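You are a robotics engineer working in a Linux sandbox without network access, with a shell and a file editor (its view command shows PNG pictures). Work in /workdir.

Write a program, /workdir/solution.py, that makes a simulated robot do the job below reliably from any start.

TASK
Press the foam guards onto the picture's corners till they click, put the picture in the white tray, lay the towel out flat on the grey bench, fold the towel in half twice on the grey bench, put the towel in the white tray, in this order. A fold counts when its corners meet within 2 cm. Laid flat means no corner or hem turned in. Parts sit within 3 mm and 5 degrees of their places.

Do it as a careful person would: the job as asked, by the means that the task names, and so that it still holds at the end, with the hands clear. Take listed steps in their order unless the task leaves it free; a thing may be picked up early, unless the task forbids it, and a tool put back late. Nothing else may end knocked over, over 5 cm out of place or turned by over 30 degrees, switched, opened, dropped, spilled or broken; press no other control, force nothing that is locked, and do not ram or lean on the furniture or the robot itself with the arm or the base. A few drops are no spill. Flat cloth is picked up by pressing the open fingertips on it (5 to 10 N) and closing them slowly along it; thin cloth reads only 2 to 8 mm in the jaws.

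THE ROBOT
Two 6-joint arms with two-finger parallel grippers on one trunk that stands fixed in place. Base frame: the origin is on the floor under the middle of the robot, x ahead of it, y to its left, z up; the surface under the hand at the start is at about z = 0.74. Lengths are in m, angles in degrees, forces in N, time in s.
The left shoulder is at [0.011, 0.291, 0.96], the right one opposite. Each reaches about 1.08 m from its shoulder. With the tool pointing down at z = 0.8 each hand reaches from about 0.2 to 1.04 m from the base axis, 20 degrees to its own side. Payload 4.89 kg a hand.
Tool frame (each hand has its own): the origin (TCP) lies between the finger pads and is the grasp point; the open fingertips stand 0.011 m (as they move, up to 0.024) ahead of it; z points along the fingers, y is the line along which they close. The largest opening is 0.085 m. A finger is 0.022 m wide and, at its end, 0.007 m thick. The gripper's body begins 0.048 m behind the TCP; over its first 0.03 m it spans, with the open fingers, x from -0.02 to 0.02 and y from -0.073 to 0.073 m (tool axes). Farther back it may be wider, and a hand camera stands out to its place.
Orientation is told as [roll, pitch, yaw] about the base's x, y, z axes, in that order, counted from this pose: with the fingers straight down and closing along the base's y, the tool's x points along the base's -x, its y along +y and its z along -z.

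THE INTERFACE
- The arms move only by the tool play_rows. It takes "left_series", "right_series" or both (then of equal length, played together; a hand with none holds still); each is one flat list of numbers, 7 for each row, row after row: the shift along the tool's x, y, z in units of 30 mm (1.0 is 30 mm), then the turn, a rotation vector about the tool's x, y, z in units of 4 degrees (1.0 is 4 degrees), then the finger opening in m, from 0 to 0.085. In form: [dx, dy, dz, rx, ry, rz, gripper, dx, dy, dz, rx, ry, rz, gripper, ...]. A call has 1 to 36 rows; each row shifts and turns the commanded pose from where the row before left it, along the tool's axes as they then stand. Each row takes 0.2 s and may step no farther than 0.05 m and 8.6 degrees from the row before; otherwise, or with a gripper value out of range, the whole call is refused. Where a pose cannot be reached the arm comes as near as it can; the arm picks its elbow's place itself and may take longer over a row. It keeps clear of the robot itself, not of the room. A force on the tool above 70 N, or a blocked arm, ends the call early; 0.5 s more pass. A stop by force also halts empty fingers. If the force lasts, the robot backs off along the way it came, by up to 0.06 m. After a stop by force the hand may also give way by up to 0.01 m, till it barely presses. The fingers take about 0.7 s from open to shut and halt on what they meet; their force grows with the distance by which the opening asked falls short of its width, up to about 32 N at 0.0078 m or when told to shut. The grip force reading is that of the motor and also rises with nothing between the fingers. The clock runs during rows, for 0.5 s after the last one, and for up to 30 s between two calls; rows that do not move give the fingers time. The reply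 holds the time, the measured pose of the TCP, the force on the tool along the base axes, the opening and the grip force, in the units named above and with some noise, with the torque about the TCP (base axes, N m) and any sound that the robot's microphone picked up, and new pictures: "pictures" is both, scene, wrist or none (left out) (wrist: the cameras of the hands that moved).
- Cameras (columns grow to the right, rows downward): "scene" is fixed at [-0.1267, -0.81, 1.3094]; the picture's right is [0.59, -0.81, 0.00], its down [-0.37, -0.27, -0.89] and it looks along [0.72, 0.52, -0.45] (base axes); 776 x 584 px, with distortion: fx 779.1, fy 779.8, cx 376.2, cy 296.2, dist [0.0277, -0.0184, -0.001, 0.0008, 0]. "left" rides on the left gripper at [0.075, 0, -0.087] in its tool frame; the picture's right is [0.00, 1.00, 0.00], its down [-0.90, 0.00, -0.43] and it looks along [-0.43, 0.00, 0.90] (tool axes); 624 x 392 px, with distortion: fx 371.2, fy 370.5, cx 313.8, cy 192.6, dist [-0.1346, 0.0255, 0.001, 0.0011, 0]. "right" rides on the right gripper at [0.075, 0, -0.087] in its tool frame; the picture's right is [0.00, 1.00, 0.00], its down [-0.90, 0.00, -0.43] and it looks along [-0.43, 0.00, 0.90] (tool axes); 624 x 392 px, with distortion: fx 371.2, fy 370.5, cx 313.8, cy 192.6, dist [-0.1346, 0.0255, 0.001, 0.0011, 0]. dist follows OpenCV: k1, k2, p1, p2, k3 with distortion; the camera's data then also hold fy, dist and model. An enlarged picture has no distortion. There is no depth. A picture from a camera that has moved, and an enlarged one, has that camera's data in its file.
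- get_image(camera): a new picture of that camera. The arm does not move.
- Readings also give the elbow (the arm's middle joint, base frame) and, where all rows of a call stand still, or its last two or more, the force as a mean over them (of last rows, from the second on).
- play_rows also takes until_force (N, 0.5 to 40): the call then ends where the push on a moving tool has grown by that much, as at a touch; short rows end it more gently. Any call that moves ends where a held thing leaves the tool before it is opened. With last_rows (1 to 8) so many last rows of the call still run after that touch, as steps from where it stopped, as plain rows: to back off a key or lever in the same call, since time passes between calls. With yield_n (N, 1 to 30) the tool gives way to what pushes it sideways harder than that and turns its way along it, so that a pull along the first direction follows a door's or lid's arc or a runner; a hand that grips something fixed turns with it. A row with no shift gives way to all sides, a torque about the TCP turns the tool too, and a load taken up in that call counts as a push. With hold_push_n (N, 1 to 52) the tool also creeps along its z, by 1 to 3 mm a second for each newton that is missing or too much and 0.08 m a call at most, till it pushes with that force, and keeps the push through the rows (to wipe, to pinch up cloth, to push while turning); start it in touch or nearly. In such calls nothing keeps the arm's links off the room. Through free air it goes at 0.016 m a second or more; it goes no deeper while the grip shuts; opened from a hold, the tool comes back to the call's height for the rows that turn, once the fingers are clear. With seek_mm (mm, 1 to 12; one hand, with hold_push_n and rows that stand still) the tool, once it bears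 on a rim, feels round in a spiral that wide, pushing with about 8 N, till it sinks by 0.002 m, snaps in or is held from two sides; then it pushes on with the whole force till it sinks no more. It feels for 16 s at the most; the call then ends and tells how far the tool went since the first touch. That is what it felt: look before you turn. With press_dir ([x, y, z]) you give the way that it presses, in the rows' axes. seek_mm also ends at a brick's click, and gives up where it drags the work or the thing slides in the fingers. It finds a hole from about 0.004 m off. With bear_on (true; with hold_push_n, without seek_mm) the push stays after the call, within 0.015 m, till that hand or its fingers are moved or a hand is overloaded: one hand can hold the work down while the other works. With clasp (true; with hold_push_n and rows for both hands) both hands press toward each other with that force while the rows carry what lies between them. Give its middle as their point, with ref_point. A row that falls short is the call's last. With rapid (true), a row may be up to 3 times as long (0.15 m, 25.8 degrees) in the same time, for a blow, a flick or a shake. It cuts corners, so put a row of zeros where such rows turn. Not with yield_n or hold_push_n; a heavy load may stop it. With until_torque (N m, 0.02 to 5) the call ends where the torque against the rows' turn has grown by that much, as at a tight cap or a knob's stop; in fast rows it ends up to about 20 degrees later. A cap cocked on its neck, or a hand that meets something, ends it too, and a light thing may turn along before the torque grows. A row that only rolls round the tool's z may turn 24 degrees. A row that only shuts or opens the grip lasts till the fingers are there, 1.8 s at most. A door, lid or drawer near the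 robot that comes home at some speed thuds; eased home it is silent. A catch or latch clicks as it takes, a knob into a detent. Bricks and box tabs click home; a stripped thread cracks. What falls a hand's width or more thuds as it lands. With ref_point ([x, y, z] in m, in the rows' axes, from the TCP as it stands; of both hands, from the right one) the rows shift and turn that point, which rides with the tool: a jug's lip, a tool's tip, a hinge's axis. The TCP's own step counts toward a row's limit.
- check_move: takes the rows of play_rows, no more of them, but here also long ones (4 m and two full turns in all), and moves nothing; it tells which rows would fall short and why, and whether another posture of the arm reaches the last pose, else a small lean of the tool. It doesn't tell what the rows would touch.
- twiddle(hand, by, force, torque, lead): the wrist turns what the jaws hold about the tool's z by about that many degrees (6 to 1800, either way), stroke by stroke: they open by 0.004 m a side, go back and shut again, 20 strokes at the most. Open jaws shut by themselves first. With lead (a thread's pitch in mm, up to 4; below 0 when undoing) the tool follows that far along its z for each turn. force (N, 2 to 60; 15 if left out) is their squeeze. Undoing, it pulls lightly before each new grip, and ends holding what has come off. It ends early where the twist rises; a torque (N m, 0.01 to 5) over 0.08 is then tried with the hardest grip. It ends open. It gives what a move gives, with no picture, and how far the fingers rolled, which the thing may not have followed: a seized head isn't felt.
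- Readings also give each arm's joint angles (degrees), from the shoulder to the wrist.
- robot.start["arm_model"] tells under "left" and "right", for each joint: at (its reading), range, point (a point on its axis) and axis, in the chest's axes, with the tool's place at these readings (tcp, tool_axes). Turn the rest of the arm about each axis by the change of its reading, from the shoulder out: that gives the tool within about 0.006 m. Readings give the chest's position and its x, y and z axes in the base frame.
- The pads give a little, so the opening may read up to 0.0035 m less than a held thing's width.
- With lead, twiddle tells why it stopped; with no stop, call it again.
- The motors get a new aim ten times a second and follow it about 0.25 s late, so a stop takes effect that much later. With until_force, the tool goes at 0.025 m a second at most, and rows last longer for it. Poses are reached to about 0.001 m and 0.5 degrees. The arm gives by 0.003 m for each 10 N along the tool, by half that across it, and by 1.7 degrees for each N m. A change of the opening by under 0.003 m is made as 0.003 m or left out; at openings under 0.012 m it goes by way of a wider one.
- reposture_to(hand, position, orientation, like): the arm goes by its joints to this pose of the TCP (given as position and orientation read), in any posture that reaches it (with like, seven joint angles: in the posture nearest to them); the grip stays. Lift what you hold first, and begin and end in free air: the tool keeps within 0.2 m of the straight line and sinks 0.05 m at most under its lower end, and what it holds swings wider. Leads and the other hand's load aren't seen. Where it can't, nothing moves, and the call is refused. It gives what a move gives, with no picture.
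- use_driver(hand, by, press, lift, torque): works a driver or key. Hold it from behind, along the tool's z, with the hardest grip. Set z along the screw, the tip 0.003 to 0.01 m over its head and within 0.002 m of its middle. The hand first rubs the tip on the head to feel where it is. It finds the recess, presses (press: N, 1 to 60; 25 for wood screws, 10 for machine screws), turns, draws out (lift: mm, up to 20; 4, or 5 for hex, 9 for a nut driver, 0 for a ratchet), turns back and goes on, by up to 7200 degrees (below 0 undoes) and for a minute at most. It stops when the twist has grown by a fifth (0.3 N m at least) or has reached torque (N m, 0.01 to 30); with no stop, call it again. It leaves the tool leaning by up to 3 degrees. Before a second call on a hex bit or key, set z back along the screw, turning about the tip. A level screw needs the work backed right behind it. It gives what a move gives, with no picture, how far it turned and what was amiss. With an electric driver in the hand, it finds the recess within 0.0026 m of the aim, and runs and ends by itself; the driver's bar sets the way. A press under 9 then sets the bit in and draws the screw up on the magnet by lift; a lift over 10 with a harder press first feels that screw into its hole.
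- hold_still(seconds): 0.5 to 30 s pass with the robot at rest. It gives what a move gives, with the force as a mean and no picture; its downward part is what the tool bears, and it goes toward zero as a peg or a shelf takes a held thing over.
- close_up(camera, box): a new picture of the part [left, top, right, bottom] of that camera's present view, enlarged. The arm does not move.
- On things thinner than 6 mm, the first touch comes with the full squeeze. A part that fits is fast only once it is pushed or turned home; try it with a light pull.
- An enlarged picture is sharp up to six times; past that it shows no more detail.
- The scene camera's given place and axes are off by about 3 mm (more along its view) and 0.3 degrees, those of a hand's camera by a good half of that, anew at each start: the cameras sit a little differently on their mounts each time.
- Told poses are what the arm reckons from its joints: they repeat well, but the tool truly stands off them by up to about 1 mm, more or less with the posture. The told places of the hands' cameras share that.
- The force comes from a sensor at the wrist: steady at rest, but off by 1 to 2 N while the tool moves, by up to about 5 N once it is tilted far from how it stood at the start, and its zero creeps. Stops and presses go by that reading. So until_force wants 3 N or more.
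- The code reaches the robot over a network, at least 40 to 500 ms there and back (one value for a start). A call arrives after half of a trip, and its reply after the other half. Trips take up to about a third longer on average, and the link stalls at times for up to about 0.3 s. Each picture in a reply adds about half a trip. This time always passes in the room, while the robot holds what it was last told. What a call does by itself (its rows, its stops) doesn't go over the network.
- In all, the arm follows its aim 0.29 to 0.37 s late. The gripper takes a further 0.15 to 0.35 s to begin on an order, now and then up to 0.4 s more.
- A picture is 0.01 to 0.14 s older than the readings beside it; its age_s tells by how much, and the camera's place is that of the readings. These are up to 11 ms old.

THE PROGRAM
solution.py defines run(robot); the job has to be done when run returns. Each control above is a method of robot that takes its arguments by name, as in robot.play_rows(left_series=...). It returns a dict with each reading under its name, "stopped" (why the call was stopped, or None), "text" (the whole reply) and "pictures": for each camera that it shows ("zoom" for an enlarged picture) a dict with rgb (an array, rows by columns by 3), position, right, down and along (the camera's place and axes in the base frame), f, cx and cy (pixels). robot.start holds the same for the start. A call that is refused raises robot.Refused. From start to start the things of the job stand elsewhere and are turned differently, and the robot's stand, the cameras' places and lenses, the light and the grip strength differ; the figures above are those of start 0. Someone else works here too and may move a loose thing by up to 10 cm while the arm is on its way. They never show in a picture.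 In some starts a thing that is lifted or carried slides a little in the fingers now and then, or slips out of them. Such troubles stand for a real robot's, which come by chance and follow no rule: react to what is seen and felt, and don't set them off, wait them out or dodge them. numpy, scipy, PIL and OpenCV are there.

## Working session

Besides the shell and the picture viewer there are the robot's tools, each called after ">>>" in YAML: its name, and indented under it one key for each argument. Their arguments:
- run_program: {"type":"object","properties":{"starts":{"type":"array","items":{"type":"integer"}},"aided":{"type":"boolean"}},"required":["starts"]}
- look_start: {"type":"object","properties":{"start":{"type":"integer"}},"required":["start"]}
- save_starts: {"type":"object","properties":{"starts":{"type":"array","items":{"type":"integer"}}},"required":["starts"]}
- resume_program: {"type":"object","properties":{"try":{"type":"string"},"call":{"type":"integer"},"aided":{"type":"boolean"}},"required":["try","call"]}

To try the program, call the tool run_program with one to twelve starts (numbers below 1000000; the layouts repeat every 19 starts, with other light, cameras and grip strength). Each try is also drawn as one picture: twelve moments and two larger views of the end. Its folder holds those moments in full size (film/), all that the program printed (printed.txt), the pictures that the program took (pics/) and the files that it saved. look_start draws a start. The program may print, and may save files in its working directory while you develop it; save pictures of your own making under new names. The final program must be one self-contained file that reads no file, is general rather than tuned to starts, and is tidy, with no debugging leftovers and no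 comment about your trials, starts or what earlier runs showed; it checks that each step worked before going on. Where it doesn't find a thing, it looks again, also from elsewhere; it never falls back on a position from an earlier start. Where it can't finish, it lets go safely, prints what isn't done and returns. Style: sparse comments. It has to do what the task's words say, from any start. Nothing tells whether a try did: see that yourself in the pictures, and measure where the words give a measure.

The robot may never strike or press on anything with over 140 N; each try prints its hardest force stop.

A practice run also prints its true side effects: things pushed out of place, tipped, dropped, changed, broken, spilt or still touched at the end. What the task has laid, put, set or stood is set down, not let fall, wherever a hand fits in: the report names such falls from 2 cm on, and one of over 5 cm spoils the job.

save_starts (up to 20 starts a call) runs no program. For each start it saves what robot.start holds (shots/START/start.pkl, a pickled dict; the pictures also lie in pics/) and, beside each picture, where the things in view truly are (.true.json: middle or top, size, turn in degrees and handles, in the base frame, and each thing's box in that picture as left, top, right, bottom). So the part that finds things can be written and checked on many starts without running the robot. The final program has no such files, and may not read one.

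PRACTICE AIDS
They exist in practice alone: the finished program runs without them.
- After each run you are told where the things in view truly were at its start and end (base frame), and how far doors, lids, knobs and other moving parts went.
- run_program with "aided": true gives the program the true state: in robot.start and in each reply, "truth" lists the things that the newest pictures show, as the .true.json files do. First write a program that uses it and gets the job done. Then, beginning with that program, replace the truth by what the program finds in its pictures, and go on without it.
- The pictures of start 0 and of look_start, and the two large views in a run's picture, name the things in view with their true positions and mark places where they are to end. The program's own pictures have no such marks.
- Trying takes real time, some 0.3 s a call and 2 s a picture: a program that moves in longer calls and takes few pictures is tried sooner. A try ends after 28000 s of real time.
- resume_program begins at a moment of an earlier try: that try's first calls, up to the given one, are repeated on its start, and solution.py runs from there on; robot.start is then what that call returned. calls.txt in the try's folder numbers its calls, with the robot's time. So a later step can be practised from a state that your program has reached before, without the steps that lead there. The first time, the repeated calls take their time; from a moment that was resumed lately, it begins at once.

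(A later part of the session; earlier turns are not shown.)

```bash
cd /workdir; cat dev/soft.py
```

```text
TIP = 0.0235
NEST = (-0.01, 0.026)
SETTING = ((0, 0.86, 25, 0.0), (0, 0.795, 25, 0.0), (0.006, 0.776, 25, 0.0))
LEAVING = ((0.022, 0.778, 25, 0.045), (0.032, 0.794, 25, 0.045), (0.045, 0.86, 25, 0.045))


def tip_at(p, R, grip=None):
    """The tool pose that puts the shut fingertips at p."""
    return np.asarray(p, float) - TIP * R[:, 2], R, grip


def astride(pose, holds, wider, z, lean, grip):
    """Both hands' poses at the folded towel's long sides, their fingertips at the holds or that much wider."""
    left = heading(pose[2] + 90)
    return {h: tip_at(place(pose, hold, z) + SIDE[h] * wider * left, tilt(down(pose[2]), -SIDE[h] * left, lean), grip) for h, hold in zip(HANDS, holds)}


def hidden_corner(guess, outline, upper, *outward):
    """A lower layer's corner: on the outline where it shows beyond the upper one, else at the guess but hardly farther out."""
    return outline + sum(n * min((guess - outline) @ n, 0.004) for n in outward if (outline - upper) @ n < 0.004)


def stack_spread(bottom, second, top, rim):
    """How far the four stacked corners lie apart, along and across the towel. The third hides under the top one,
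    which falls short of it by its longer way round the fold, and makes the rim of the outline."""
    third = (np.mean([bottom, second, top, rim], 0)[0], rim[1] + 0.0015)
    fourth = (top[0], min(top[1] + 0.002, (top[1] + rim[1]) / 2 - 0.0045))
    return max(apart(*pair) for pair in itertools.combinations((bottom + (0, 0.001), (bottom + 2 * second) / 3, third, fourth), 2))


class Job(Packer):
    """Adds the steps with the towel."""

    def tip(self, h):
        return self.pos[h] + TIP * self.rot[h][:, 2]

    def see_towel(self, z=BENCH + 0.005, views=()):
        """Looks until the towel's whole outline has been in sight."""
        views, spot = list(views), self.towel.centre
        elsewhere = iter([(0.55, self.lane), (0.75, self.lane), (0.6, self.lane - 0.25), (0.6, self.lane + 0.2)])
        for n in range(6):
            if n or not views:
                views.append(self.look('right', at(spot, z), 0.42, 0))
            towel = Cloth(views, (0.6, self.lane), 0.46, z)
            spot = towel.hidden if towel.found else next(elsewhere, None)
            if spot is None or towel.found and n >= 3:
                break
        if not towel.found:
            raise Unfinished('the towel was not found')
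        self.towel = towel
        return towel

    def see_lane(self, x, z=BENCH + 0.005):
        """Looks down on the lane with both cameras."""
        self.travel({h: (np.array([x, self.lane + 0.14 * SIDE[h], 1.0]), down(-90 * SIDE[h]), OPEN) for h in HANDS}, pictures='wrist')
        return self.see_towel(z, [self.view(h) for h in HANDS])

    def pinch(self, spots, opening=0.04, top=0.775):
        """Presses the open fingertips on the cloth and shuts them slowly; tells if every hand holds some."""
        self.travel(PARK | {h: tip_at(at(p, top + 0.045), R, opening) for h, (p, R) in spots.items()})
        self.go({h: tip_at(at(p, top), R) for h, (p, R) in spots.items()})
        for attempt in range(2):
            if attempt:
                self.go({h: (None, None, opening) for h in spots} | {'rows': 3}, {h: tip_at(at(p, top), R) for h, (p, R) in spots.items()})
            for h, (p, R) in spots.items():
                self.move(h, tip_at(at(p, BENCH - 0.005), R), until_force=4)
            self.go(*[{h: (None, None, w) for h in spots} for w in (*np.arange(opening - 0.006, 0.011, -0.006), 0.0)], hold_push_n=7 + 2 * attempt)
            self.go({h: (self.pos[h] + 0.03 * UP,) for h in spots})
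            log('pinch', [(self.gap(h), mm(own()[np.linalg.norm(own() - self.tip(h), axis=1).argmin()] - self.tip(h)), int(np.linalg.norm(own() - self.tip(h), axis=1).argmin())) for h in spots])  #D
            spots = {h: (p + 0.006 * unit(at(self.towel.centre - p, 0)), R) for h, (p, R) in spots.items() if self.gap(h) < 0.0015}
            if not spots:
                return True
        return False

    def let_go(self, hands, opening=0.04):
        """Lowers held cloth until it touches, and opens."""
        self.go({h: tip_at(at(self.tip(h), BENCH + 0.02), self.rot[h]) for h in hands}, until_force=4)
        self.go({h: (None, None, opening) for h in hands} | {'rows': 3}, {h: (at(self.pos[h], 0.88),) for h in hands})

    def uncover(self):
        """Draws the towel off the board if it reaches the picture or the guards."""
        for _ in range(3):
            cloth = self.towel.chart.P[cv2.erode(self.towel.mask, disc(0.008, self.towel.chart.res)) > 0]
            inside = -beyond(self.board, BOARD_SIZE, cloth)
            over, free = cloth[inside > -0.008], cloth[inside < -0.045]
            if np.sum(inside > 0.004) < 20 or not len(free):
                return
            spot = free[np.argmin(np.linalg.norm(free - over.mean(0), axis=1))]
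            way = unit(at(spot - over.mean(0), 0))
            log('uncover', len(over), spot.round(3), way.round(2), mm(own()))  #D
            if self.pinch({'left': (spot, down(wrap(bearing(way), 180)))}):
                reach = np.max((spot - over) @ way) - 0.02
                self.move('left', tip_at(at(spot + 0.3 * reach * way, 0.84), self.rot['left']), tip_at(at(spot + reach * way, 0.82), self.rot['left']), step=0.02)
            self.let_go(['left'])
            self.see_towel(BENCH + 0.01)
            log('uncovered', mm(own()), towel_fact())  #D

    def abreast(self, x, z, width, lean=0, grip=None, **pace):
        """Both hands' fingertips side by side over the lane."""
        return {h: tip_at((x, self.lane + SIDE[h] * width / 2, z), tilt(down(0), X, lean), grip) for h in HANDS} | pace

    def edge_grips(self, towel, tried):
        """The two pinches to lift the towel by, and whether its body will hang on the hands' far side."""
        plans = []
        for (cost, first, second), beyond_hands in itertools.product(towel.edges(), (True, False)):
            half = [min((bearing(tip.behind) - bearing(tip.ahead)) % 360 / 2, 28) for tip in (first, second)]
            pinches = [(first.point + 0.027 * turn(UP, half[0]) @ first.ahead, first.ahead),
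                       (second.point + 0.027 * turn(UP, -half[1]) @ second.behind, second.behind)]
            spots = {h: (p, down(bearing(along) + 90 * SIDE[h])) for h, (p, along) in zip(HANDS, pinches[::1 if beyond_hands else -1])}
            swing = abs(wrap(bearing(spots['left'][0] - spots['right'][0]) - 90))
            cost += sum(weight for pair, weight in tried if all(apart(p, q) < 0.045 for (p, _), q in zip(pinches, pair)))
            if swing < 125:
                plans.append((cost + swing / 1000 + 0.03 * (not beyond_hands), spots, beyond_hands, [p for p, _ in pinches]))
        for _, spots, beyond_hands, pair in sorted(plans, key=lambda plan: plan[0]):
            if self.can_pinch(spots):
                tried.append([pair, 0.12])
                log('edge %.2f' % _, beyond_hands, mm(pair), [round(lean_and_yaw(R)[1]) for _, R in spots.values()], 'of', len(plans), 'best %.2f' % min(p[0] for p in plans))  #D
                return spots, beyond_hands
        return None, None

    def can_pinch(self, spots):
        """Whether the fingers clear the tray and the arms have room from there to the middle of the lane."""
        way = {}
        for h, (p, R) in spots.items():
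            yaw = lean_and_yaw(R)[1]
            if beyond(self.tray, TRAY_SIZE, place((*p[:2], yaw), oblong(0.044, 0.11))).min() < 0 or p[0] < self.front:
                return False
            end = self.abreast(self.shelf_free, 1.0, 0.18)[h][0]
            way[h] = [tip_at(at(p, 0.745), R)] + [(at(p, 0.97) * (1 - t) + end * t, down(yaw * (1 - t))) for t in np.linspace(0, 1, 9)]
        return self.room(way) >= -0.005

    @property
    def shelf_free(self):
        """How far out upright hands can be held high."""
        return min(0.6, self.front + SHELF_SETBACK - 0.09)

    def drape(self, toward):
        """Lifts the towel by an edge, draws the edge taut and lays the towel toward the robot or away from it."""
        both, x = self.abreast, self.shelf_free
        self.go({h: (at(self.pos[h], 0.95),) for h in HANDS}, both(x, 1.0, 0.18), both(x, 1.165, 0.18))
        self.go(both(x, 1.165, 0.35), until_force=3)
        width = self.pos['left'][1] - self.pos['right'][1] - 0.003
        log('taut %.3f' % width, [self.gap(h) for h in HANDS])  #D
        if toward:
            swing = [both(x + 0.18, 1.16, width, 55, step=0.03), both(0.92, 1.16, width, 68, step=0.03), both(0.92, 1.16, width, 68, rows=4)]
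            x, short = self.near + 0.01, 0.06
        else:
            swing = [both(self.near - 0.08, 1.165, width, step=0.025), both(self.near - 0.08, 1.165, width, rows=4)]
            x, short = self.near + (0.39 if width < 0.3 else 0.29), -0.06
        self.go(*swing, both(x + short, 0.79, width, step=0.025), both(x, 0.75, width, step=0.02))
        wide = max(0.33, width + 0.02)
        self.go(both(x, 0.75, width + 0.02, 0, 0.03, rows=3), both(x, 0.746, min(width + 0.04, wide)), both(x, 0.746, wide, step=0.01), both(x, 0.83, wide))

    def trail(self, h):
        """Lifts the pinched towel clear and trails it down across the lane."""
        x = self.near + 0.12
        self.move(h, (at(self.pos[h], 1.0),), *[tip_at((x, self.lane + SIDE[h] * y, z), down(0)) for y, z in ((0.1, 1.22), (-0.1, 1.22), (-0.12, 1.05), (0.1, 0.8))], step=0.03)
        self.towel.centre = np.array([x, self.lane, BENCH])

    def stir(self):
        """Lays the towel anew with one hand, for when two cannot take it."""
        cloth = self.towel.chart.P[cv2.erode(self.towel.mask, disc(0.015, self.towel.chart.res)) > 0]
        spot = cloth[np.argmin(np.linalg.norm(cloth - (self.near + 0.05, self.lane + 0.1, BENCH), axis=1))]
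        h = max(HANDS, key=lambda h: self.ease(h, tip_at(spot, down(0))))
        log('stir', h, spot.round(3))  #D
        if self.pinch({h: (spot, down(0))}, top=0.8):
            self.trail(h)
        self.let_go([h])

    def lift(self, spots, toward):
        held = self.pinch(spots)
        if held:
            self.drape(toward)
        else:
            self.let_go(HANDS)
        return held

    def lay_flat(self, towel):
        tried = []
        for _ in range(24):
            corners = towel.flat()
            if corners is not None and apart(corners.mean(0), (self.near + 0.2, self.lane)) < 0.08:
                return corners, towel.hems(corners)
            spots, toward = self.edge_grips(towel, tried)
            if spots is None:
                self.stir()
            elif self.lift(spots, toward):
                tried[-1][1] = 0.3
            towel = self.see_lane(self.near + 0.22)
        raise Unfinished('the towel does not lie flat')

    def unfold_across(self):
        """Turns the top of the twice-folded towel back to the right."""
        _, _, far_left, near_left = self.towel.corners()[0]
        along = unit(far_left - near_left)
        way = np.cross(along, UP)
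        spots = {h: (near_left + back * along + 0.028 * way, tilt(down(bearing(along)), -along * SIDE[h], 9)) for h, back in zip(HANDS, (0.18, 0.027))}
        if self.pinch(spots, top=0.79):
            self.carry_over({h: p + 0.23 * way for h, (p, _) in spots.items()}, way, 0.098, 0.758, 0)
        else:
            self.let_go(HANDS)
        self.see_lane(self.near + 0.1, BENCH + 0.008)
        log('UNFOLDED', mm(own()[KNOWN['ids']] - own()[KNOWN['ids'][0]]), towel_fact())  #D

    def unfold_lengthwise(self):
        """Lays the once-folded towel out again by its upper hem."""
        near_right, _, _, near_left = self.towel.corners()[0]
        along = np.cross(unit(near_left - near_right), UP)
        spots = {h: (place(at(p, bearing(along)), (0.018, -0.027 * SIDE[h])), down(bearing(along))) for h, p in zip(HANDS, (near_left, near_right))}
        if apart(near_left, near_right) > 0.24 and self.can_pinch(spots):
            self.lift(spots, True)

    def scoop(self, spots, depth, push, lean, layers):
        """Takes an edge: one finger pins the cloth that far in while the other pushes the edge up against it.
        A spot is a point on the edge, the way out across the edge and the upright tool's rotation."""
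        wide, pinned = {h: (depth[h] + 0.011) / math.cos(math.radians(lean)) for h in spots}, 0.011 * (layers > 2)

        def pose(h, opening, rise):
            p, out, R = spots[h]
            sin = max(math.sin(math.radians(lean)), pinned / (opening + 0.007))
            R, inner = tilt(R, -out, math.degrees(math.asin(sin))), max(0.002 * layers, (opening + 0.007) * sin)
            return at(p - out * depth[h], BENCH + inner + rise) + (out * math.sqrt(1 - sin ** 2) - UP * sin) * opening / 2 - tip_lead(opening) * R[:, 2], R

        rise = max(0.004, LAYER * layers + 0.002 - max(0.002 * layers, (min(wide.values()) + 0.007) * math.sin(math.radians(lean))))
        self.travel({h: (*pose(h, wide[h], rise + 0.06), wide[h]) for h in spots})
        self.go({h: pose(h, wide[h], rise) for h in spots}, step=0.03)
        narrow = max(0.012, 0.004 * layers)
        count = int((max(wide.values()) - narrow) / 0.004) + 1
        steps = {h: [*np.linspace(wide[h], narrow, count), 0.003 * layers + 0.001] for h in spots}
        self.go({h: () for h in spots} | {'rows': 6},
                *[{h: (*pose(h, steps[h][k], rise), steps[h][k + 1] if k < count - 1 else 0.0) for h in spots} for k in range(count + 1)],
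                hold_push_n=push)
        log('scoop', [(self.gap(h), round(self.tip(h)[2], 4)) for h in spots])  #D
        return all(self.gap(h) > 0.001 for h in spots)

    def carry_over(self, goals, way, peak, end, lean, bite=lambda h: 0):
        """Arches the held edge over to the goals, less what bite tells at the top, and slips the fingers off it."""
        start, R, goals = {h: self.tip(h) for h in goals}, dict(self.rot), dict(goals)
        length = np.mean([apart(start[h], goals[h]) for h in goals])
        if 'ids' in KNOWN and KNOWN.get('folding'): note('took', tips=[start[h] for h in HANDS], gaps=[self.gap(h) for h in HANDS])  #D

        def leg(t, z, **pace):
            return {h: tip_at(at(start[h] + (goals[h] - start[h]) * t, z), tilt(R[h], way, -lean * t)) for h in goals} | pace

        self.go(leg(0.03 / length, BENCH + 0.048), leg(0.38, BENCH + peak), leg(0.62, BENCH + peak - 0.005), step=0.022)
        mid = [self.gap(h) for h in HANDS]  #D
        goals = {h: goal - bite(h) * way for h, goal in goals.items()}
        self.go(leg(1 - 0.025 / length, end + 0.03), leg(1, end, step=0.012), step=0.022)
        self.go({h: () for h in goals}, pictures='wrist')  #D
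        if KNOWN.get('folding'): note('held', tips=[self.tip(h) for h in HANDS], mid=mid, gaps=[self.gap(h) for h in HANDS])  #D
        self.go({h: (self.pos[h] + 0.006 * way, None, 0.03) for h in goals} | {'rows': 3},
                {h: (self.pos[h] + 0.035 * UP + 0.012 * way,) for h in goals} | {'step': 0.012},
                {h: (at(self.pos[h] + 0.012 * way, 0.9), R[h]) for h in goals})

    def fold_lengthwise(self, corners, hem, slack):
        """Folds the far hem onto the near one; gives the lower and upper corner on each side if they meet."""
        near_right, far_right, far_left, near_left = corners
        KNOWN['folding'] = 1; note('flat', corners=corners, ids=ids(corners), hem=hem)  #D
        edge, left = unit(far_left - far_right), unit(near_left - near_right)
        out, way = np.cross(edge, UP), np.cross(UP, left)
        spots = {h: (p - SIDE[h] * 0.02 * edge, out, down(bearing(out) - 90 * SIDE[h])) for h, p in zip(HANDS, (far_left, far_right))}
        self.scoop(spots, dict.fromkeys(HANDS, 0.037), 7, 2, 1)
        self.carry_over({'left': near_left - 0.018 * left - 0.029 * way, 'right': near_right + 0.028 * left - 0.029 * way}, way, 0.133, 0.755, 0)
        towel = self.see_lane(self.near + 0.1, BENCH + 0.008)
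        outline, pairs = towel.corners()[0], {}
        for h, k in zip(HANDS, (3, 0)):
            upper = towel.top_corner(outline[k], -way, SIDE[h] * left, hem, BENCH + 0.011)
            pairs[h] = upper if upper is None else (hidden_corner(corners[k] + 0.0055 * way + 0.001 * SIDE[h] * left, outline[k], upper, way, SIDE[h] * left), upper)
            note('F1' + h, outline=outline, upper=upper, lower=None if upper is None else pairs[h][0])  #D
        log('FOLD1', mm(own()[KNOWN['ids'][1]] - own()[KNOWN['ids'][0]]), mm(own()[KNOWN['ids'][2]] - own()[KNOWN['ids'][3]]), 'seen', [p if p is None else mm(p[1] - p[0]) for p in pairs.values()])  #D
        if all(pair is not None and apart(*pair) < slack for pair in pairs.values()):
            return pairs

    def fold_across(self, pairs, hem, slack):
        """Folds the right side onto the left one; gives the towel's outline if all corners meet."""
        outline = self.towel.corners()[0]
        near_left, near_right = (np.mean(pairs[h], 0) for h in HANDS)
        way = unit(near_left - near_right)
        along = np.cross(way, UP)
        back = {'left': 0.178, 'right': 0.024}
        edge = unit(outline[1] - outline[0])
        self.scoop({h: (outline[0] + edge * ((near_right - outline[0]) @ along + back[h]), -way, tilt(down(bearing(along)), -along * SIDE[h], 9)) for h in HANDS}, dict.fromkeys(HANDS, 0.033), 8, 9, 2)
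        short = {'left': 0.027, 'right': 0.0155}
        self.carry_over({h: near_left + along * (back[h] + 0.001) - short[h] * way for h in HANDS}, way, 0.098, 0.764, 39,
                        lambda h: 0.012 * ramp(self.gap(h), 0.0048, 0.006) * (h == 'right'))
        self.towel.centre = near_left + 0.1 * along - 0.07 * way
        towel = self.see_towel(BENCH + 0.012)
        outline = towel.corners()[0]
        upper = towel.top_corner(outline[3], along, way, hem, BENCH + 0.023)
        KNOWN['folding'] = 0; note('F2', outline=outline, upper=upper, near_left=near_left, near_right=near_right, area=towel.area)  #D
        log('FOLD2', *rel(bearing(along)), 'seen', upper if upper is None else mm(upper - pairs['left'][0]), towel_fact())  #D
        if upper is not None:
            gap = stack_spread(*local(at(near_left, bearing(along)), [*pairs['left'], upper, outline[3]]))
            log('  seen spread %.0f' % (1000 * gap))  #D
            return outline if gap < slack else None

    def tray_shift(self, holds):
        """The least slide of the tray after which both hands reach into it."""
        def cost(shift):
            legs = [astride(self.in_tray(*NEST) + shift, holds, *step) for step in SETTING + LEAVING]
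            return np.linalg.norm(shift) - 30 * min(self.room({h: [leg[h] for leg in legs] for h in HANDS}) - 0.008, 0)

        return min((ahead * X + left * Y for ahead in (0, 0.03, 0.06, 0.09) for left in (0, *np.arange(0.02, 0.205, 0.015))), key=cost)

    def take_folded(self, outline, bottom):
        """Grips all four layers by the corners and across from them; bottom is the lowest layer's corner.
        Gives the pose that the holds are told in, and the holds."""
        near_right, far_right, far_left, near_left = outline
        yaw = bearing(far_left + far_right - near_left - near_right)
        left = heading(yaw + 90)
        edges = {'left': near_left + (0.042 + (bottom - near_left) @ heading(yaw)) * unit(far_left - near_left), 'right': near_right + 0.15 * unit(far_right - near_right)}
        depth = {'left': 0.053 + np.clip((edges['left'] - bottom) @ left - 0.001, 0, 0.017), 'right': 0.04}
        pose = at(place(at(edges['left'], yaw), (TOWEL_SIZE[1] / 4 - 0.042, -depth['left'])), yaw)
        self.locate_tray()
        shift = self.tray_shift([local(pose, edges[h] - SIDE[h] * depth[h] * left) for h in HANDS])
        log('carry plan', shift)  #D
        if shift.any():
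            self.slide_tray(self.tray + shift)
        self.scoop({h: (edges[h], SIDE[h] * left, down(yaw)) for h in HANDS}, depth, 8, 12, 4)
        self.go({h: () for h in HANDS}, pictures='wrist')  #D
        note('gripped', tips=[self.tip(h) for h in HANDS], gaps=[self.gap(h) for h in HANDS], pose=pose, depth=depth['left'])  #D
        film(self, 'gripped', pose)  #D
        return pose, [local(pose, self.tip(h)) for h in HANDS]

    def box_towel(self, outline, bottom):
        """Carries the folded towel level between both hands and lays it on the picture, or back on the bench if a grip fails."""
        pose, holds = self.take_folded(outline, bottom)
        goal = self.in_tray(*NEST)

        def legs(start, end):
            return [astride(start + t * (end - start), holds, *SETTING[0]) for t in np.linspace(0, 1, 5)[1:]]

        self.go(astride(pose, holds, 0, 0.77, 33, 0.0), astride(pose, holds, *SETTING[0]), step=0.015)
        if min(map(self.gap, HANDS)) > 0.003:
            self.go(*legs(pose, goal), step=0.025)
        self.go({h: () for h in HANDS}, pictures='wrist')  #D
        note('over', gaps=[self.gap(h) for h in HANDS], goal=goal)  #D
        film(self, 'over', goal)  #D
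        if min(map(self.gap, HANDS)) < 0.003 or self.cut:
            self.go({h: (at(self.pos[h], 1.05),) for h in HANDS}, astride(pose, holds, 0, 1.03, 25, 0.0), step=0.03)
            goal = pose
        self.go(*[astride(goal, holds, *step) for step in SETTING], {h: () for h in HANDS}, step=0.012)
        forces = [self.force(h) for h in HANDS]  #D
        film(self, 'set', goal)  #D
        self.go(*[astride(goal, holds, *step) | {'rows': 4} for step in LEAVING], step=0.012)
        film(self, 'left', goal)  #D
        self.travel({'left': (*PARK['left'], OPEN)})
        self.towel.centre = at(goal, BENCH)
        self.see_tray()  #D
        note('boxed', goal=goal, forces=forces)  #D
        log('BOXED', *rel(goal[2]), 'c', mm(local(goal, own()[KNOWN['ids'][0]])), np.round(forces).tolist(), towel_fact())  #D

    def see_tray(self):
        """The towel if some of it lies in the tray."""
        towel = Cloth([self.look('right', at(self.tray, TRAY_RIM), 0.32, self.in_tray(0, 0)[2])], self.tray, 0.25, TRAY_RIM - 0.005)
        return towel if towel.found and beyond(self.tray, TRAY_SIZE, towel.outline).min() < -0.01 else None

    def lies_boxed(self, hem):
        """Whether the towel lies inside the tray, still folded."""
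        towel = self.see_tray()
        if towel is None:
            return False
        corners = towel.corners()[0]
        along = unit(corners[1] + corners[2] - corners[0] - corners[3])
        upper = towel.top_corner(corners[3], along, np.cross(UP, along), hem, TRAY_RIM)
        log('in tray', 'area %.4f' % towel.area, 'out %.0f' % (1000 * beyond(self.tray, TRAY_SIZE, towel.outline).max()), upper if upper is None else mm((upper - corners[3]) @ turn(UP, bearing(along))))  #D
        return 0.019 < towel.area < 0.038 and beyond(self.tray, TRAY_SIZE, towel.outline).max() < 0.008 and (upper is None or apart(upper, corners[3]) < 0.03)

    def unbox(self):
        """Draws the towel out of the tray onto the lane."""
        h = 'right'
        for inset in (0.04, 0.065, 0.09, 0.05, 0.08):
            towel = self.see_tray()
            if towel is None:
                return
            corner, self.towel = towel.corners()[0][3], towel
            if self.pinch({h: (corner + inset * unit(towel.centre - corner), down(self.in_tray(0, 0)[2]))}, top=0.825):
                self.trail(h)
                self.let_go([h])
            else:
                self.move(h, (None, None, 0.04), (at(self.pos[h], 0.88),))
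        if self.see_tray() is not None:
            raise Unfinished('the towel lies badly in the tray and could not be taken out again')

    def pack_towel(self):
        """Lays the towel flat, folds it twice and boxes it; starts over when a step does not come out well."""
        towel = self.see_towel(BENCH + 0.008)
        for attempt in range(8):
            slack = min(0.015 + 0.001 * attempt, 0.02)
            corners, (near, far) = self.lay_flat(towel)
            pairs = self.fold_lengthwise(corners, far, slack + 0.002)
            outline = pairs and self.fold_across(pairs, near, slack)
            if attempt == 0 and KNOWN.get('force'): outline = None  #D
            if outline is not None:
                self.box_towel(outline, pairs['left'][0])
                self.restore_tray()
                if self.lies_boxed(near):
                    return
            if attempt == 7:
                break
            if outline is not None:
                self.unbox()
            else:
                if pairs:
                    self.unfold_across()
                self.unfold_lengthwise()
            towel = self.see_lane(self.near + 0.22)
        raise Unfinished('the towel is not neatly folded in the tray')

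    def let_down(self):
        """Sets down whatever the hands still hold."""
        for h in HANDS:
            if self.squeeze(h) > 1.5 and self.gap(h) > 0.001:
                self.move(h, (at(self.pos[h], BENCH + 0.025),), until_force=4)
                self.move(h, (None, None, min(self.gap(h) + 0.025, OPEN)), (), (at(self.pos[h], 0.9),))
```

```bash
cd /workdir; cat dev/base.py dev/rig.py dev/scout.py dev/main.py dev/debug.py; cat dev/e44.py dev/lab.sh
```

```text
import itertools
import math
from collections import namedtuple

import cv2
import numpy as np
from scipy.ndimage import distance_transform_edt, gaussian_filter1d, map_coordinates, minimum_filter1d
from scipy.spatial.transform import Rotation as Rot

HOME = np.diag([-1.0, 1.0, -1.0])
X, Y, UP = np.eye(3)
OPEN = 0.085
HANDS = ('left', 'right')
SIDE = {'left': 1.0, 'right': -1.0}
OTHER = {'left': 'right', 'right': 'left'}
LENS = np.array([0.075, 0, -0.087])


def unit(v):
    v = np.asarray(v, float)
    return v / (np.linalg.norm(v) + 1e-12)


def wrap(a, period=360.0):
    return (a + period / 2) % period - period / 2


def heading(a):
    return np.array([math.cos(math.radians(a)), math.sin(math.radians(a)), 0.0])


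def bearing(v):
    return math.degrees(math.atan2(v[1], v[0]))


def turn(axis, a):
    return Rot.from_rotvec(unit(axis) * math.radians(a)).as_matrix()


def down(yaw, pitch=0.0, roll=0.0):
    return Rot.from_euler('xyz', [roll, pitch, yaw], degrees=True).as_matrix() @ HOME


def tilt(R, way, angle):
    """Leans the tool so that the fingers point partly along the way."""
    return turn(np.cross(way, UP), angle) @ R


def at(p, z):
    return np.array([p[0], p[1], z], float)


def apart(a, b):
    return math.hypot(a[0] - b[0], a[1] - b[1])


def lean_and_yaw(R):
    axis = np.cross(-UP, R[:, 2])
    lean = unit(axis) * math.atan2(np.linalg.norm(axis), -R[2, 2])
    return lean, bearing(Rot.from_rotvec(-lean).apply(-R[:, 0]))


class Rig:
    """Plays straight moves for one or both hands and keeps track of the commanded poses."""

    def __init__(self, robot):
        self.robot = robot
        self.last = robot.start
        self.front = 0.2
        self.grip = {h: OPEN for h in HANDS}
        self.pos, self.rot, self.heard, self.cut = {}, {}, '', False
        for h in HANDS:
            self.pos[h], self.rot[h] = self.measured(h)

    def measured(self, h):
        o = self.last[h + '_orientation']
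        return np.array(self.last[h + '_position'], float), down(o[2], o[1], o[0])

    def gap(self, h):
        return self.last[h + '_finger_gap']

    def squeeze(self, h):
        return self.last[h + '_finger_force']

    def force(self, h):
        return np.array(self.last[h + '_force'], float)

    def follow(self, h, slack):
        p, R = self.measured(h)
        push = -self.force(h) @ R[:, 2]
        if push > 3:
            p = p + 0.0003 * push * R[:, 2]
        if np.linalg.norm(p - self.pos[h]) > slack:
            self.pos[h] = p
        if Rot.from_matrix(R.T @ self.rot[h]).magnitude() > 8 * slack:
            self.rot[h] = R

    def path(self, legs, step):
        """A leg maps hands to (position, rotation, opening), None for no change, and may give 'rows' and 'step'."""
        hands = [h for h in HANDS if any(h in leg for leg in legs)]
        way = {h: [(self.pos[h], self.rot[h], self.grip[h])] for h in hands}
        for leg in legs:
            n, spans = leg.get('rows', 1), {}
            for h in hands:
                p, R, _ = way[h][-1]
                q, S, grip = (a if b is None else b for a, b in zip(way[h][-1], (*leg.get(h, ()), None, None, None)))
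                (lean, yaw), (lean1, yaw1) = lean_and_yaw(R), lean_and_yaw(S)
                roll = last_joint(h, q, S) - last_joint(h, p, R)
                spin = wrap(yaw1 - yaw)
                if abs(spin) > 30:
                    spin = roll + wrap(spin - roll)
                spans[h] = (p, q - p, lean, lean1 - lean, yaw, spin, grip)
                angle = math.degrees(np.linalg.norm(lean1 - lean))
                angle = math.sqrt(angle ** 2 + spin ** 2 + angle * abs(spin))
                n = max(n, math.ceil(np.linalg.norm(q - p) / leg.get('step', step)), math.ceil(angle / 8.0))
            for h, (p, dp, lean, dlean, yaw, spin, grip) in spans.items():
                for t in np.arange(1, n + 1) / n:
                    way[h].append((p + t * dp, Rot.from_rotvec(lean + t * dlean).as_matrix() @ down(yaw + t * spin), grip))
        return way

    def go(self, *legs, step=0.045, pictures='none', **options):
        way = self.path(legs, step)
        total = len(next(iter(way.values()))) - 1
        for i in range(0, total, 36):
            end, series = min(i + 36, total), {}
            for h, poses in way.items():
                series[h + '_series'] = [
                    float(x) for (p, R, _), (q, S, grip) in zip(poses[i:end], poses[i + 1:end + 1])
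                    for x in (*(R.T @ (q - p) / 0.03), *(Rot.from_matrix(R.T @ S).as_rotvec(degrees=True) / 4), grip)]
            self.last = self.robot.play_rows(pictures=pictures if end == total else 'none', **series, **options)
            self.heard += self.last['text']
            trace(self, way, options)  #D
            self.cut = bool(self.last['stopped']) or 'out of reach' in self.last['text']
            for h in way:
                self.pos[h], self.rot[h], self.grip[h] = way[h][end]
                self.follow(h, 0.0 if self.cut else 0.001 if 'hold_push_n' in options else 0.002)
            if self.cut:
                break
        return self.last

    def move(self, h, *way, **options):
        return self.go(*[{h: w} for w in way], **options)

    def room(self, way):
        """The least margin along the poses to the arms' reach, wrist stops, own bases, the room and each other."""
        margin, links = 1.0, {}
        for h in HANDS:
            poses = way.get(h, [(self.pos[h], self.rot[h])])
            spare, roll, links[h] = arm_shape(h, np.array([w[0] for w in poses]), np.array([w[1] for w in poses]))
            if h in way:
                own = min(capsule_gap(a, b).min() for a in links[h][:2] for b in links[h][4:])
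                margin = min(margin, spare.min() - 0.002, (173 - np.abs(roll).max()) / 1000, own - 0.028,
                             *(headroom(link, self.front) - 0.008 for link in links[h][3:]))
        return min(margin, min(capsule_gap(a, b).min() for a in links['left'] for b in links['right']) - 0.005)

    def ease(self, h, *poses):
        """The margin of one arm at these poses while the other is parked."""
        return self.room({h: poses, OTHER[h]: [PARK[OTHER[h]]]})

    def travel(self, goals, height=0.89, **options):
        """Goes up, over and down to the goals by the first route on which the arms have room."""
        rise = {h: (at(self.pos[h], max(self.pos[h][2], height)),) for h in HANDS if self.pos[h][2] < height and h in goals}
        over = {h: (at(p, max(p[2], height)), *rest) for h, (p, *rest) in goals.items()}
        aside = [leg for h in HANDS if h not in goals for leg in ({h: (at(self.pos[h], max(self.pos[h][2], 0.95)),)}, {h: PARK[h]})]
        midway = {h: (at((0.52, 0.3 * SIDE[h]), over[h][0][2]), None, *goals[h][2:]) for h in goals}
        singly = [{h: over[h]} for h in goals]
        routes = [[over], aside[:1] + [dict(over, **aside[1])] if aside else singly, aside + singly[::-1],
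                  aside + [midway, over], aside + [midway] + singly, aside + [midway] + singly[::-1]]
        best = (-9, None)
        for route in routes:
            legs = [rise] * bool(rise) + route + [goals] * any(p[2] < height for p, *_ in goals.values())
            margin = self.room({h: poses[1:] for h, poses in self.path(legs, 0.045).items()})
            if margin > best[0] + 0.003:
                best = (margin, legs)
            if best[0] >= 0:
                break
        if best[0] < 0: log('tight route %.3f' % best[0], {h: goals[h][0].round(2) for h in goals})  #D
        return self.go(*best[1], *[{h: () for h in goals}] * ('pictures' in options), **options)
def eye(P, rise, yaw, slant=0.0):
    """The tool pose from which the hand's camera sees P clear of the fingers, from that much higher."""
    R = down(yaw, 17.5 - slant)
    return P + rise * (UP - math.tan(math.radians(slant)) * heading(yaw)) - R @ LENS, R, OPEN


class Scout(Rig):
    """Adds looking with the hands' cameras."""

    def __init__(self, robot):
        super().__init__(robot)
        self.white = dict.fromkeys(HANDS)
        self.mount = {h: np.zeros(6) for h in HANDS}

    def view(self, h):
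        if h not in (self.last.get('pictures') or {}):
            self.move(h, (), pictures='wrist')
        view = View(self.last['pictures'][h], self.measured(h), self.gap(h), self.white[h], self.mount[h])
        self.white[h] = view.white
        return view

    def look(self, h, P, rise, yaw=None, slant=0):
        if yaw is None:
            yaw = lean_and_yaw(self.rot[h])[1]
            yaw = yaw if self.ease(h, eye(P, rise, yaw, slant)) >= 0 else bearing(P - BASE[h])
        ways = sorted(itertools.product((0, 12, 24, 36), range(-150, 181, 30)), key=lambda w: w[0] + abs(w[1]) / 4)
        poses = [eye(P, rise, yaw + swing, slant + lean) for lean, swing in ways]
        pose = next((p for p in poses if p[0][0] < 0.92 and self.ease(h, p) >= 0), None)
        goals = {h: pose or max(poses, key=lambda p: self.ease(h, p))}
        if apart(self.pos[OTHER[h]], P) < min(0.4, apart(PARK[OTHER[h]][0], P) - 0.02):
            goals[OTHER[h]] = PARK[OTHER[h]]
        self.travel(goals, height=0.86, pictures='wrist')
        return self.view(h)

    def calibrate(self, h, guards, top):
        """Finds how the camera sits on its mount from the guards' apparent shifts between views."""
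        middle, yaw = at(np.mean(guards, 0), top), wrap(lean_and_yaw(self.rot[h])[1], 90)
        rows, spots = [], []
        for swing, rise in ((0, 0.2), (90, 0.28), (170, 0.2), (-90, 0.2)):
            view = self.look(h, middle, rise, yaw + swing * SIDE[h])
            for k, guard in enumerate(guards):
                pose, agree = fit_guard([view], guard, top, (0.008, 0.005, 0.003, 0.0025))
                if agree > 0.6:
                    ray = at(pose, top) - view.c
                    flat = (np.eye(3) - np.outer(ray, UP) / ray[2])[:2]
                    rows.append(np.c_[-flat @ view.A.T, -flat @ np.cross(view.A, ray).T, np.kron(np.eye(len(guards))[k], np.eye(2))])
                    spots.append(pose[:2] - guard[:2])
        if len(rows) >= 6:
            J, shift = np.vstack(rows), np.concatenate(spots)
            doubt = np.r_[0.002, 0.002, 0.0003, [0.003] * 3, [0.1] * 2 * len(guards)]
            weight = np.ones(len(shift))
            for _ in range(4):
                fit = np.linalg.solve(J.T @ (J * weight[:, None]) + np.diag((0.0004 / doubt) ** 2), J.T @ (weight * shift))
                weight = 1 / (1 + ((shift - J @ fit) / 0.001) ** 2)
            self.mount[h] += fit[:6]
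            log('mount', h, len(rows), (fit[:6] * 1000).round(1), 'rms %.2f' % (1000 * np.std(shift - J @ fit)), [miss(self, 'corner guard', g + [*fit[6 + 2 * k:8 + 2 * k], 0], 360) for k, g in enumerate(guards)])  #D
def run(robot):
    job = Job(robot)

    def attempt(*steps):
        for name, step in steps:
            try:
                step()
            except (Unfinished, robot.Refused, ValueError, IndexError, np.linalg.LinAlgError) as trouble:
                import traceback; log('FAIL', name, traceback.format_exc()[-500:])  #D
                print(f'Not done: {name}, and what follows it ({trouble})')
                return job.let_down()

    attempt(('finding the things', job.survey),
            ('pressing the guards on', job.fit_guards),
            ('making room for the towel', lambda: job.slide_board(clearing=True)),
            ('putting the picture in the tray', job.box_picture),
            ('folding the towel and putting it in the tray', job.pack_towel))
    attempt(('putting the tray back', job.restore_tray))
    attempt(('putting the board back', job.restore_board))
    job.travel(PARK, pictures='both')
import json, time
np.set_printoptions(suppress=True, linewidth=200, legacy='1.25')
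KNOWN = {}
def log(*a):
    with open('log.txt', 'a') as f: print('%6.1f' % KNOWN.get('t', 0), *a, file=f)
def absorb(r):
    KNOWN['t'] = r['t']; names = {}
    for t in r.get('truth') or []:
        t = dict(t)
        if t['name'] == 'picture board' and 'centre' not in t: t['centre'] = t['top']
        t.setdefault('centre', t.get('top')); names.setdefault(t['name'], []).append(t)
    KNOWN.update(names)
    if names:
        with open('truth.jsonl', 'a') as f: f.write(json.dumps({'t': r['t'], 'n': KNOWN.get('n', 0), 'truth': r['truth']}) + '\n')
def trace(g, way, options):
    r = g.last; KNOWN['n'] = KNOWN.get('n', 0) + 1; absorb(r)
    extra = ' | '.join(l for l in r['text'].split('\n') if not l.startswith(('left_', 'right_', 'chest', 't:', 'left joints', 'right joints', 'stops so far', 'picture', 'truth', 'hardest press')))
    if extra and not ('until_force' in options and 'as much as was asked' in extra and 'heard' not in extra): log('  !', KNOWN['n'], extra[:230])
def miss(g, name, p, per=180):
    if name not in KNOWN: return '-'
    t = min(KNOWN[name], key=lambda t: apart(t['centre'], p)); c = t['centre']
    return '(%.1f %.1f %.1f)' % ((p[0] - c[0]) * 1000, (p[1] - c[1]) * 1000, wrap(p[2] - t['yaw'], per))
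def fact(g, name):
    return [{k: v for k, v in t.items() if k in ('centre', 'yaw', 'tilt', 'foot_top_z')} for t in KNOWN.get(name, [])]
def mm(v): return (np.asarray(v)[..., :2] * 1000).round().astype(int).tolist()
def own():
    return np.array(KNOWN['towel'][0]['own_corners']) if 'towel' in KNOWN else np.zeros((4, 3))
def towel_fact():
    if 'towel' not in KNOWN: return '-'
    t = KNOWN['towel'][0]; return 'open %.2f top %.3f' % (t['lies_open'], t['top_z'])
def spread(yaw=0):
    C = own(); k = np.argsort(C[:, 2]); return 'SPREAD %.0f' % (1000 * max(apart(a, b) for a in C for b in C)), 'REL', (((C[[1, 0, 3]] - C[2]) @ turn(UP, yaw)) * 1000).round().astype(int).tolist()
def nearguard(p):
    return min(KNOWN['corner guard'], key=lambda t: apart(t['centre'], p)) if 'corner guard' in KNOWN else None
def inhand(g, side):
    p, R = g.measured('left'); t = nearguard(p)
    if t is None: return '-'
    return 'inhand %s' % ((((np.array(t['centre']) - p) @ R) - (0.007, 0, GUARD_GRIP + 0.0095)) * 1000).round().astype(int).tolist()
def trueseat(frame, k):
    t = KNOWN['picture'][0]; return seat(np.array([*t['centre'][:2], frame[2] + wrap(t['yaw'] - frame[2], 180)]), k)
def seatmiss(frame, k):
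    return mm(seat(frame, k) - trueseat(frame, k)) if 'picture' in KNOWN else '-'
def truemiss(k, frame):
    if 'picture' not in KNOWN: return '-'
    s = trueseat(frame, k); t = nearguard(s); return 'true', mm(np.array(t['centre']) - s), round(1000 * (t['centre'][2] - 0.773))
def stack(g): return ((own()[[2, 1, 0, 3]] - g.tip('right')) @ g.rot['right'] * 1000).round().astype(int).tolist()
def note(tag, **v):
    v = {k: np.asarray(x).tolist() if x is not None else None for k, x in v.items()}
    with open('data.jsonl', 'a') as f: f.write(json.dumps(dict(v, tag=tag, t=KNOWN['t'], own=own().tolist(), pic=KNOWN.get('n', 0))) + '\n')
def ids(corners): KNOWN['ids'] = [int(np.linalg.norm(own() - corners[k], axis=1).argmin()) for k in (3, 2, 1, 0)]; return KNOWN['ids']
def rel(yaw):
    C = own()[KNOWN.get('ids', [0, 1, 2, 3])]; return 'SPREAD %.0f' % (1000 * max(apart(a, b) for a in C for b in C)), mm((C[1:] - C[0]) @ turn(UP, yaw))
def film(job, tag, pose):
    if KNOWN.get('film'):
        job.go({h: () for h in HANDS}, pictures='wrist'); C = own()[KNOWN['ids']]
        log('  ', tag, [job.gap(h) for h in HANDS], [round(job.force(h)[2]) for h in HANDS], 'L1', mm(local(pose, C[0])), round(C[0, 2] * 1000 - 740), ((C[1:] - C[0]) @ turn(UP, pose[2]) * 1000).round().astype(int).tolist(), 'tip', mm(local(pose, job.tip('left'))))
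        ssnap(job, tag, at(pose, job.tip('left')[2]))
def run(robot):
    job = Job(robot); h = 'left'; rng = np.random.default_rng(int(abs(job.pos[h][1]) * 1e4)); job.front = 0.3
    job.travel({'right': PARK['right']})
    job.look(h, at(np.mean([g['centre'] for g in KNOWN['corner guard']], 0), 0.773), 0.3, 0)
    G = [np.array(g['centre']) for g in KNOWN['corner guard']]; shots = 0
    for n in range(4):
        c = G[n % len(G)]; t = nearguard(c); pose = at(t['centre'], t['yaw']); side = n % 2
        if job.ease(h, job.guard_grip(pose, side)) < 0: side = 1 - side
        job.travel({h: (*job.guard_grip(pose, side, 0.83), 0.062)}, height=0.84, pictures='wrist')
        for k in range(12):
            t = nearguard(c); c = t['centre']; pose = at(c, t['yaw'])
            if t['tilt'] > 5 or abs(c[2] - 0.763) > 0.002: break
            shut = (0.027, 0.031, 0.034)[k % 3]; off = rng.uniform(-1, 1, 3) * (0.003, 0.004, 0.0015)
            p, R = job.guard_grip(pose, side, 0.773 + GUARD_GRIP); p = p + R @ off
            job.move(h, (p, R), (), *[(None, None, o) for o in np.linspace(0.05, shut, 6)])
            a = (job.gap(h), job.squeeze(h), inhand(job, side), job.cut)
            if abs(int(a[2].split(',')[1])) >= 4 and shots < 3: job.move(h, (), pictures='wrist'); shots += 1; log('shot')
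            job.move(h, (p + 0.03 * UP,), ())
            log('T', side, shut, (off * 1000).round(1).tolist(), *a, '|', job.gap(h), job.squeeze(h), inhand(job, side), job.cut)
            job.move(h, (p + 0.0005 * UP,), (), (None, None, 0.062), (), ())
        job.move(h, (at(job.pos[h], 0.84),))
#!/bin/bash
cd /workdir/dev; for p in base debug kin rig see things cloth scout rigid soft $*; do cat $p.py; echo; echo; done > ../solution.py; python3 -m py_compile ../solution.py
```

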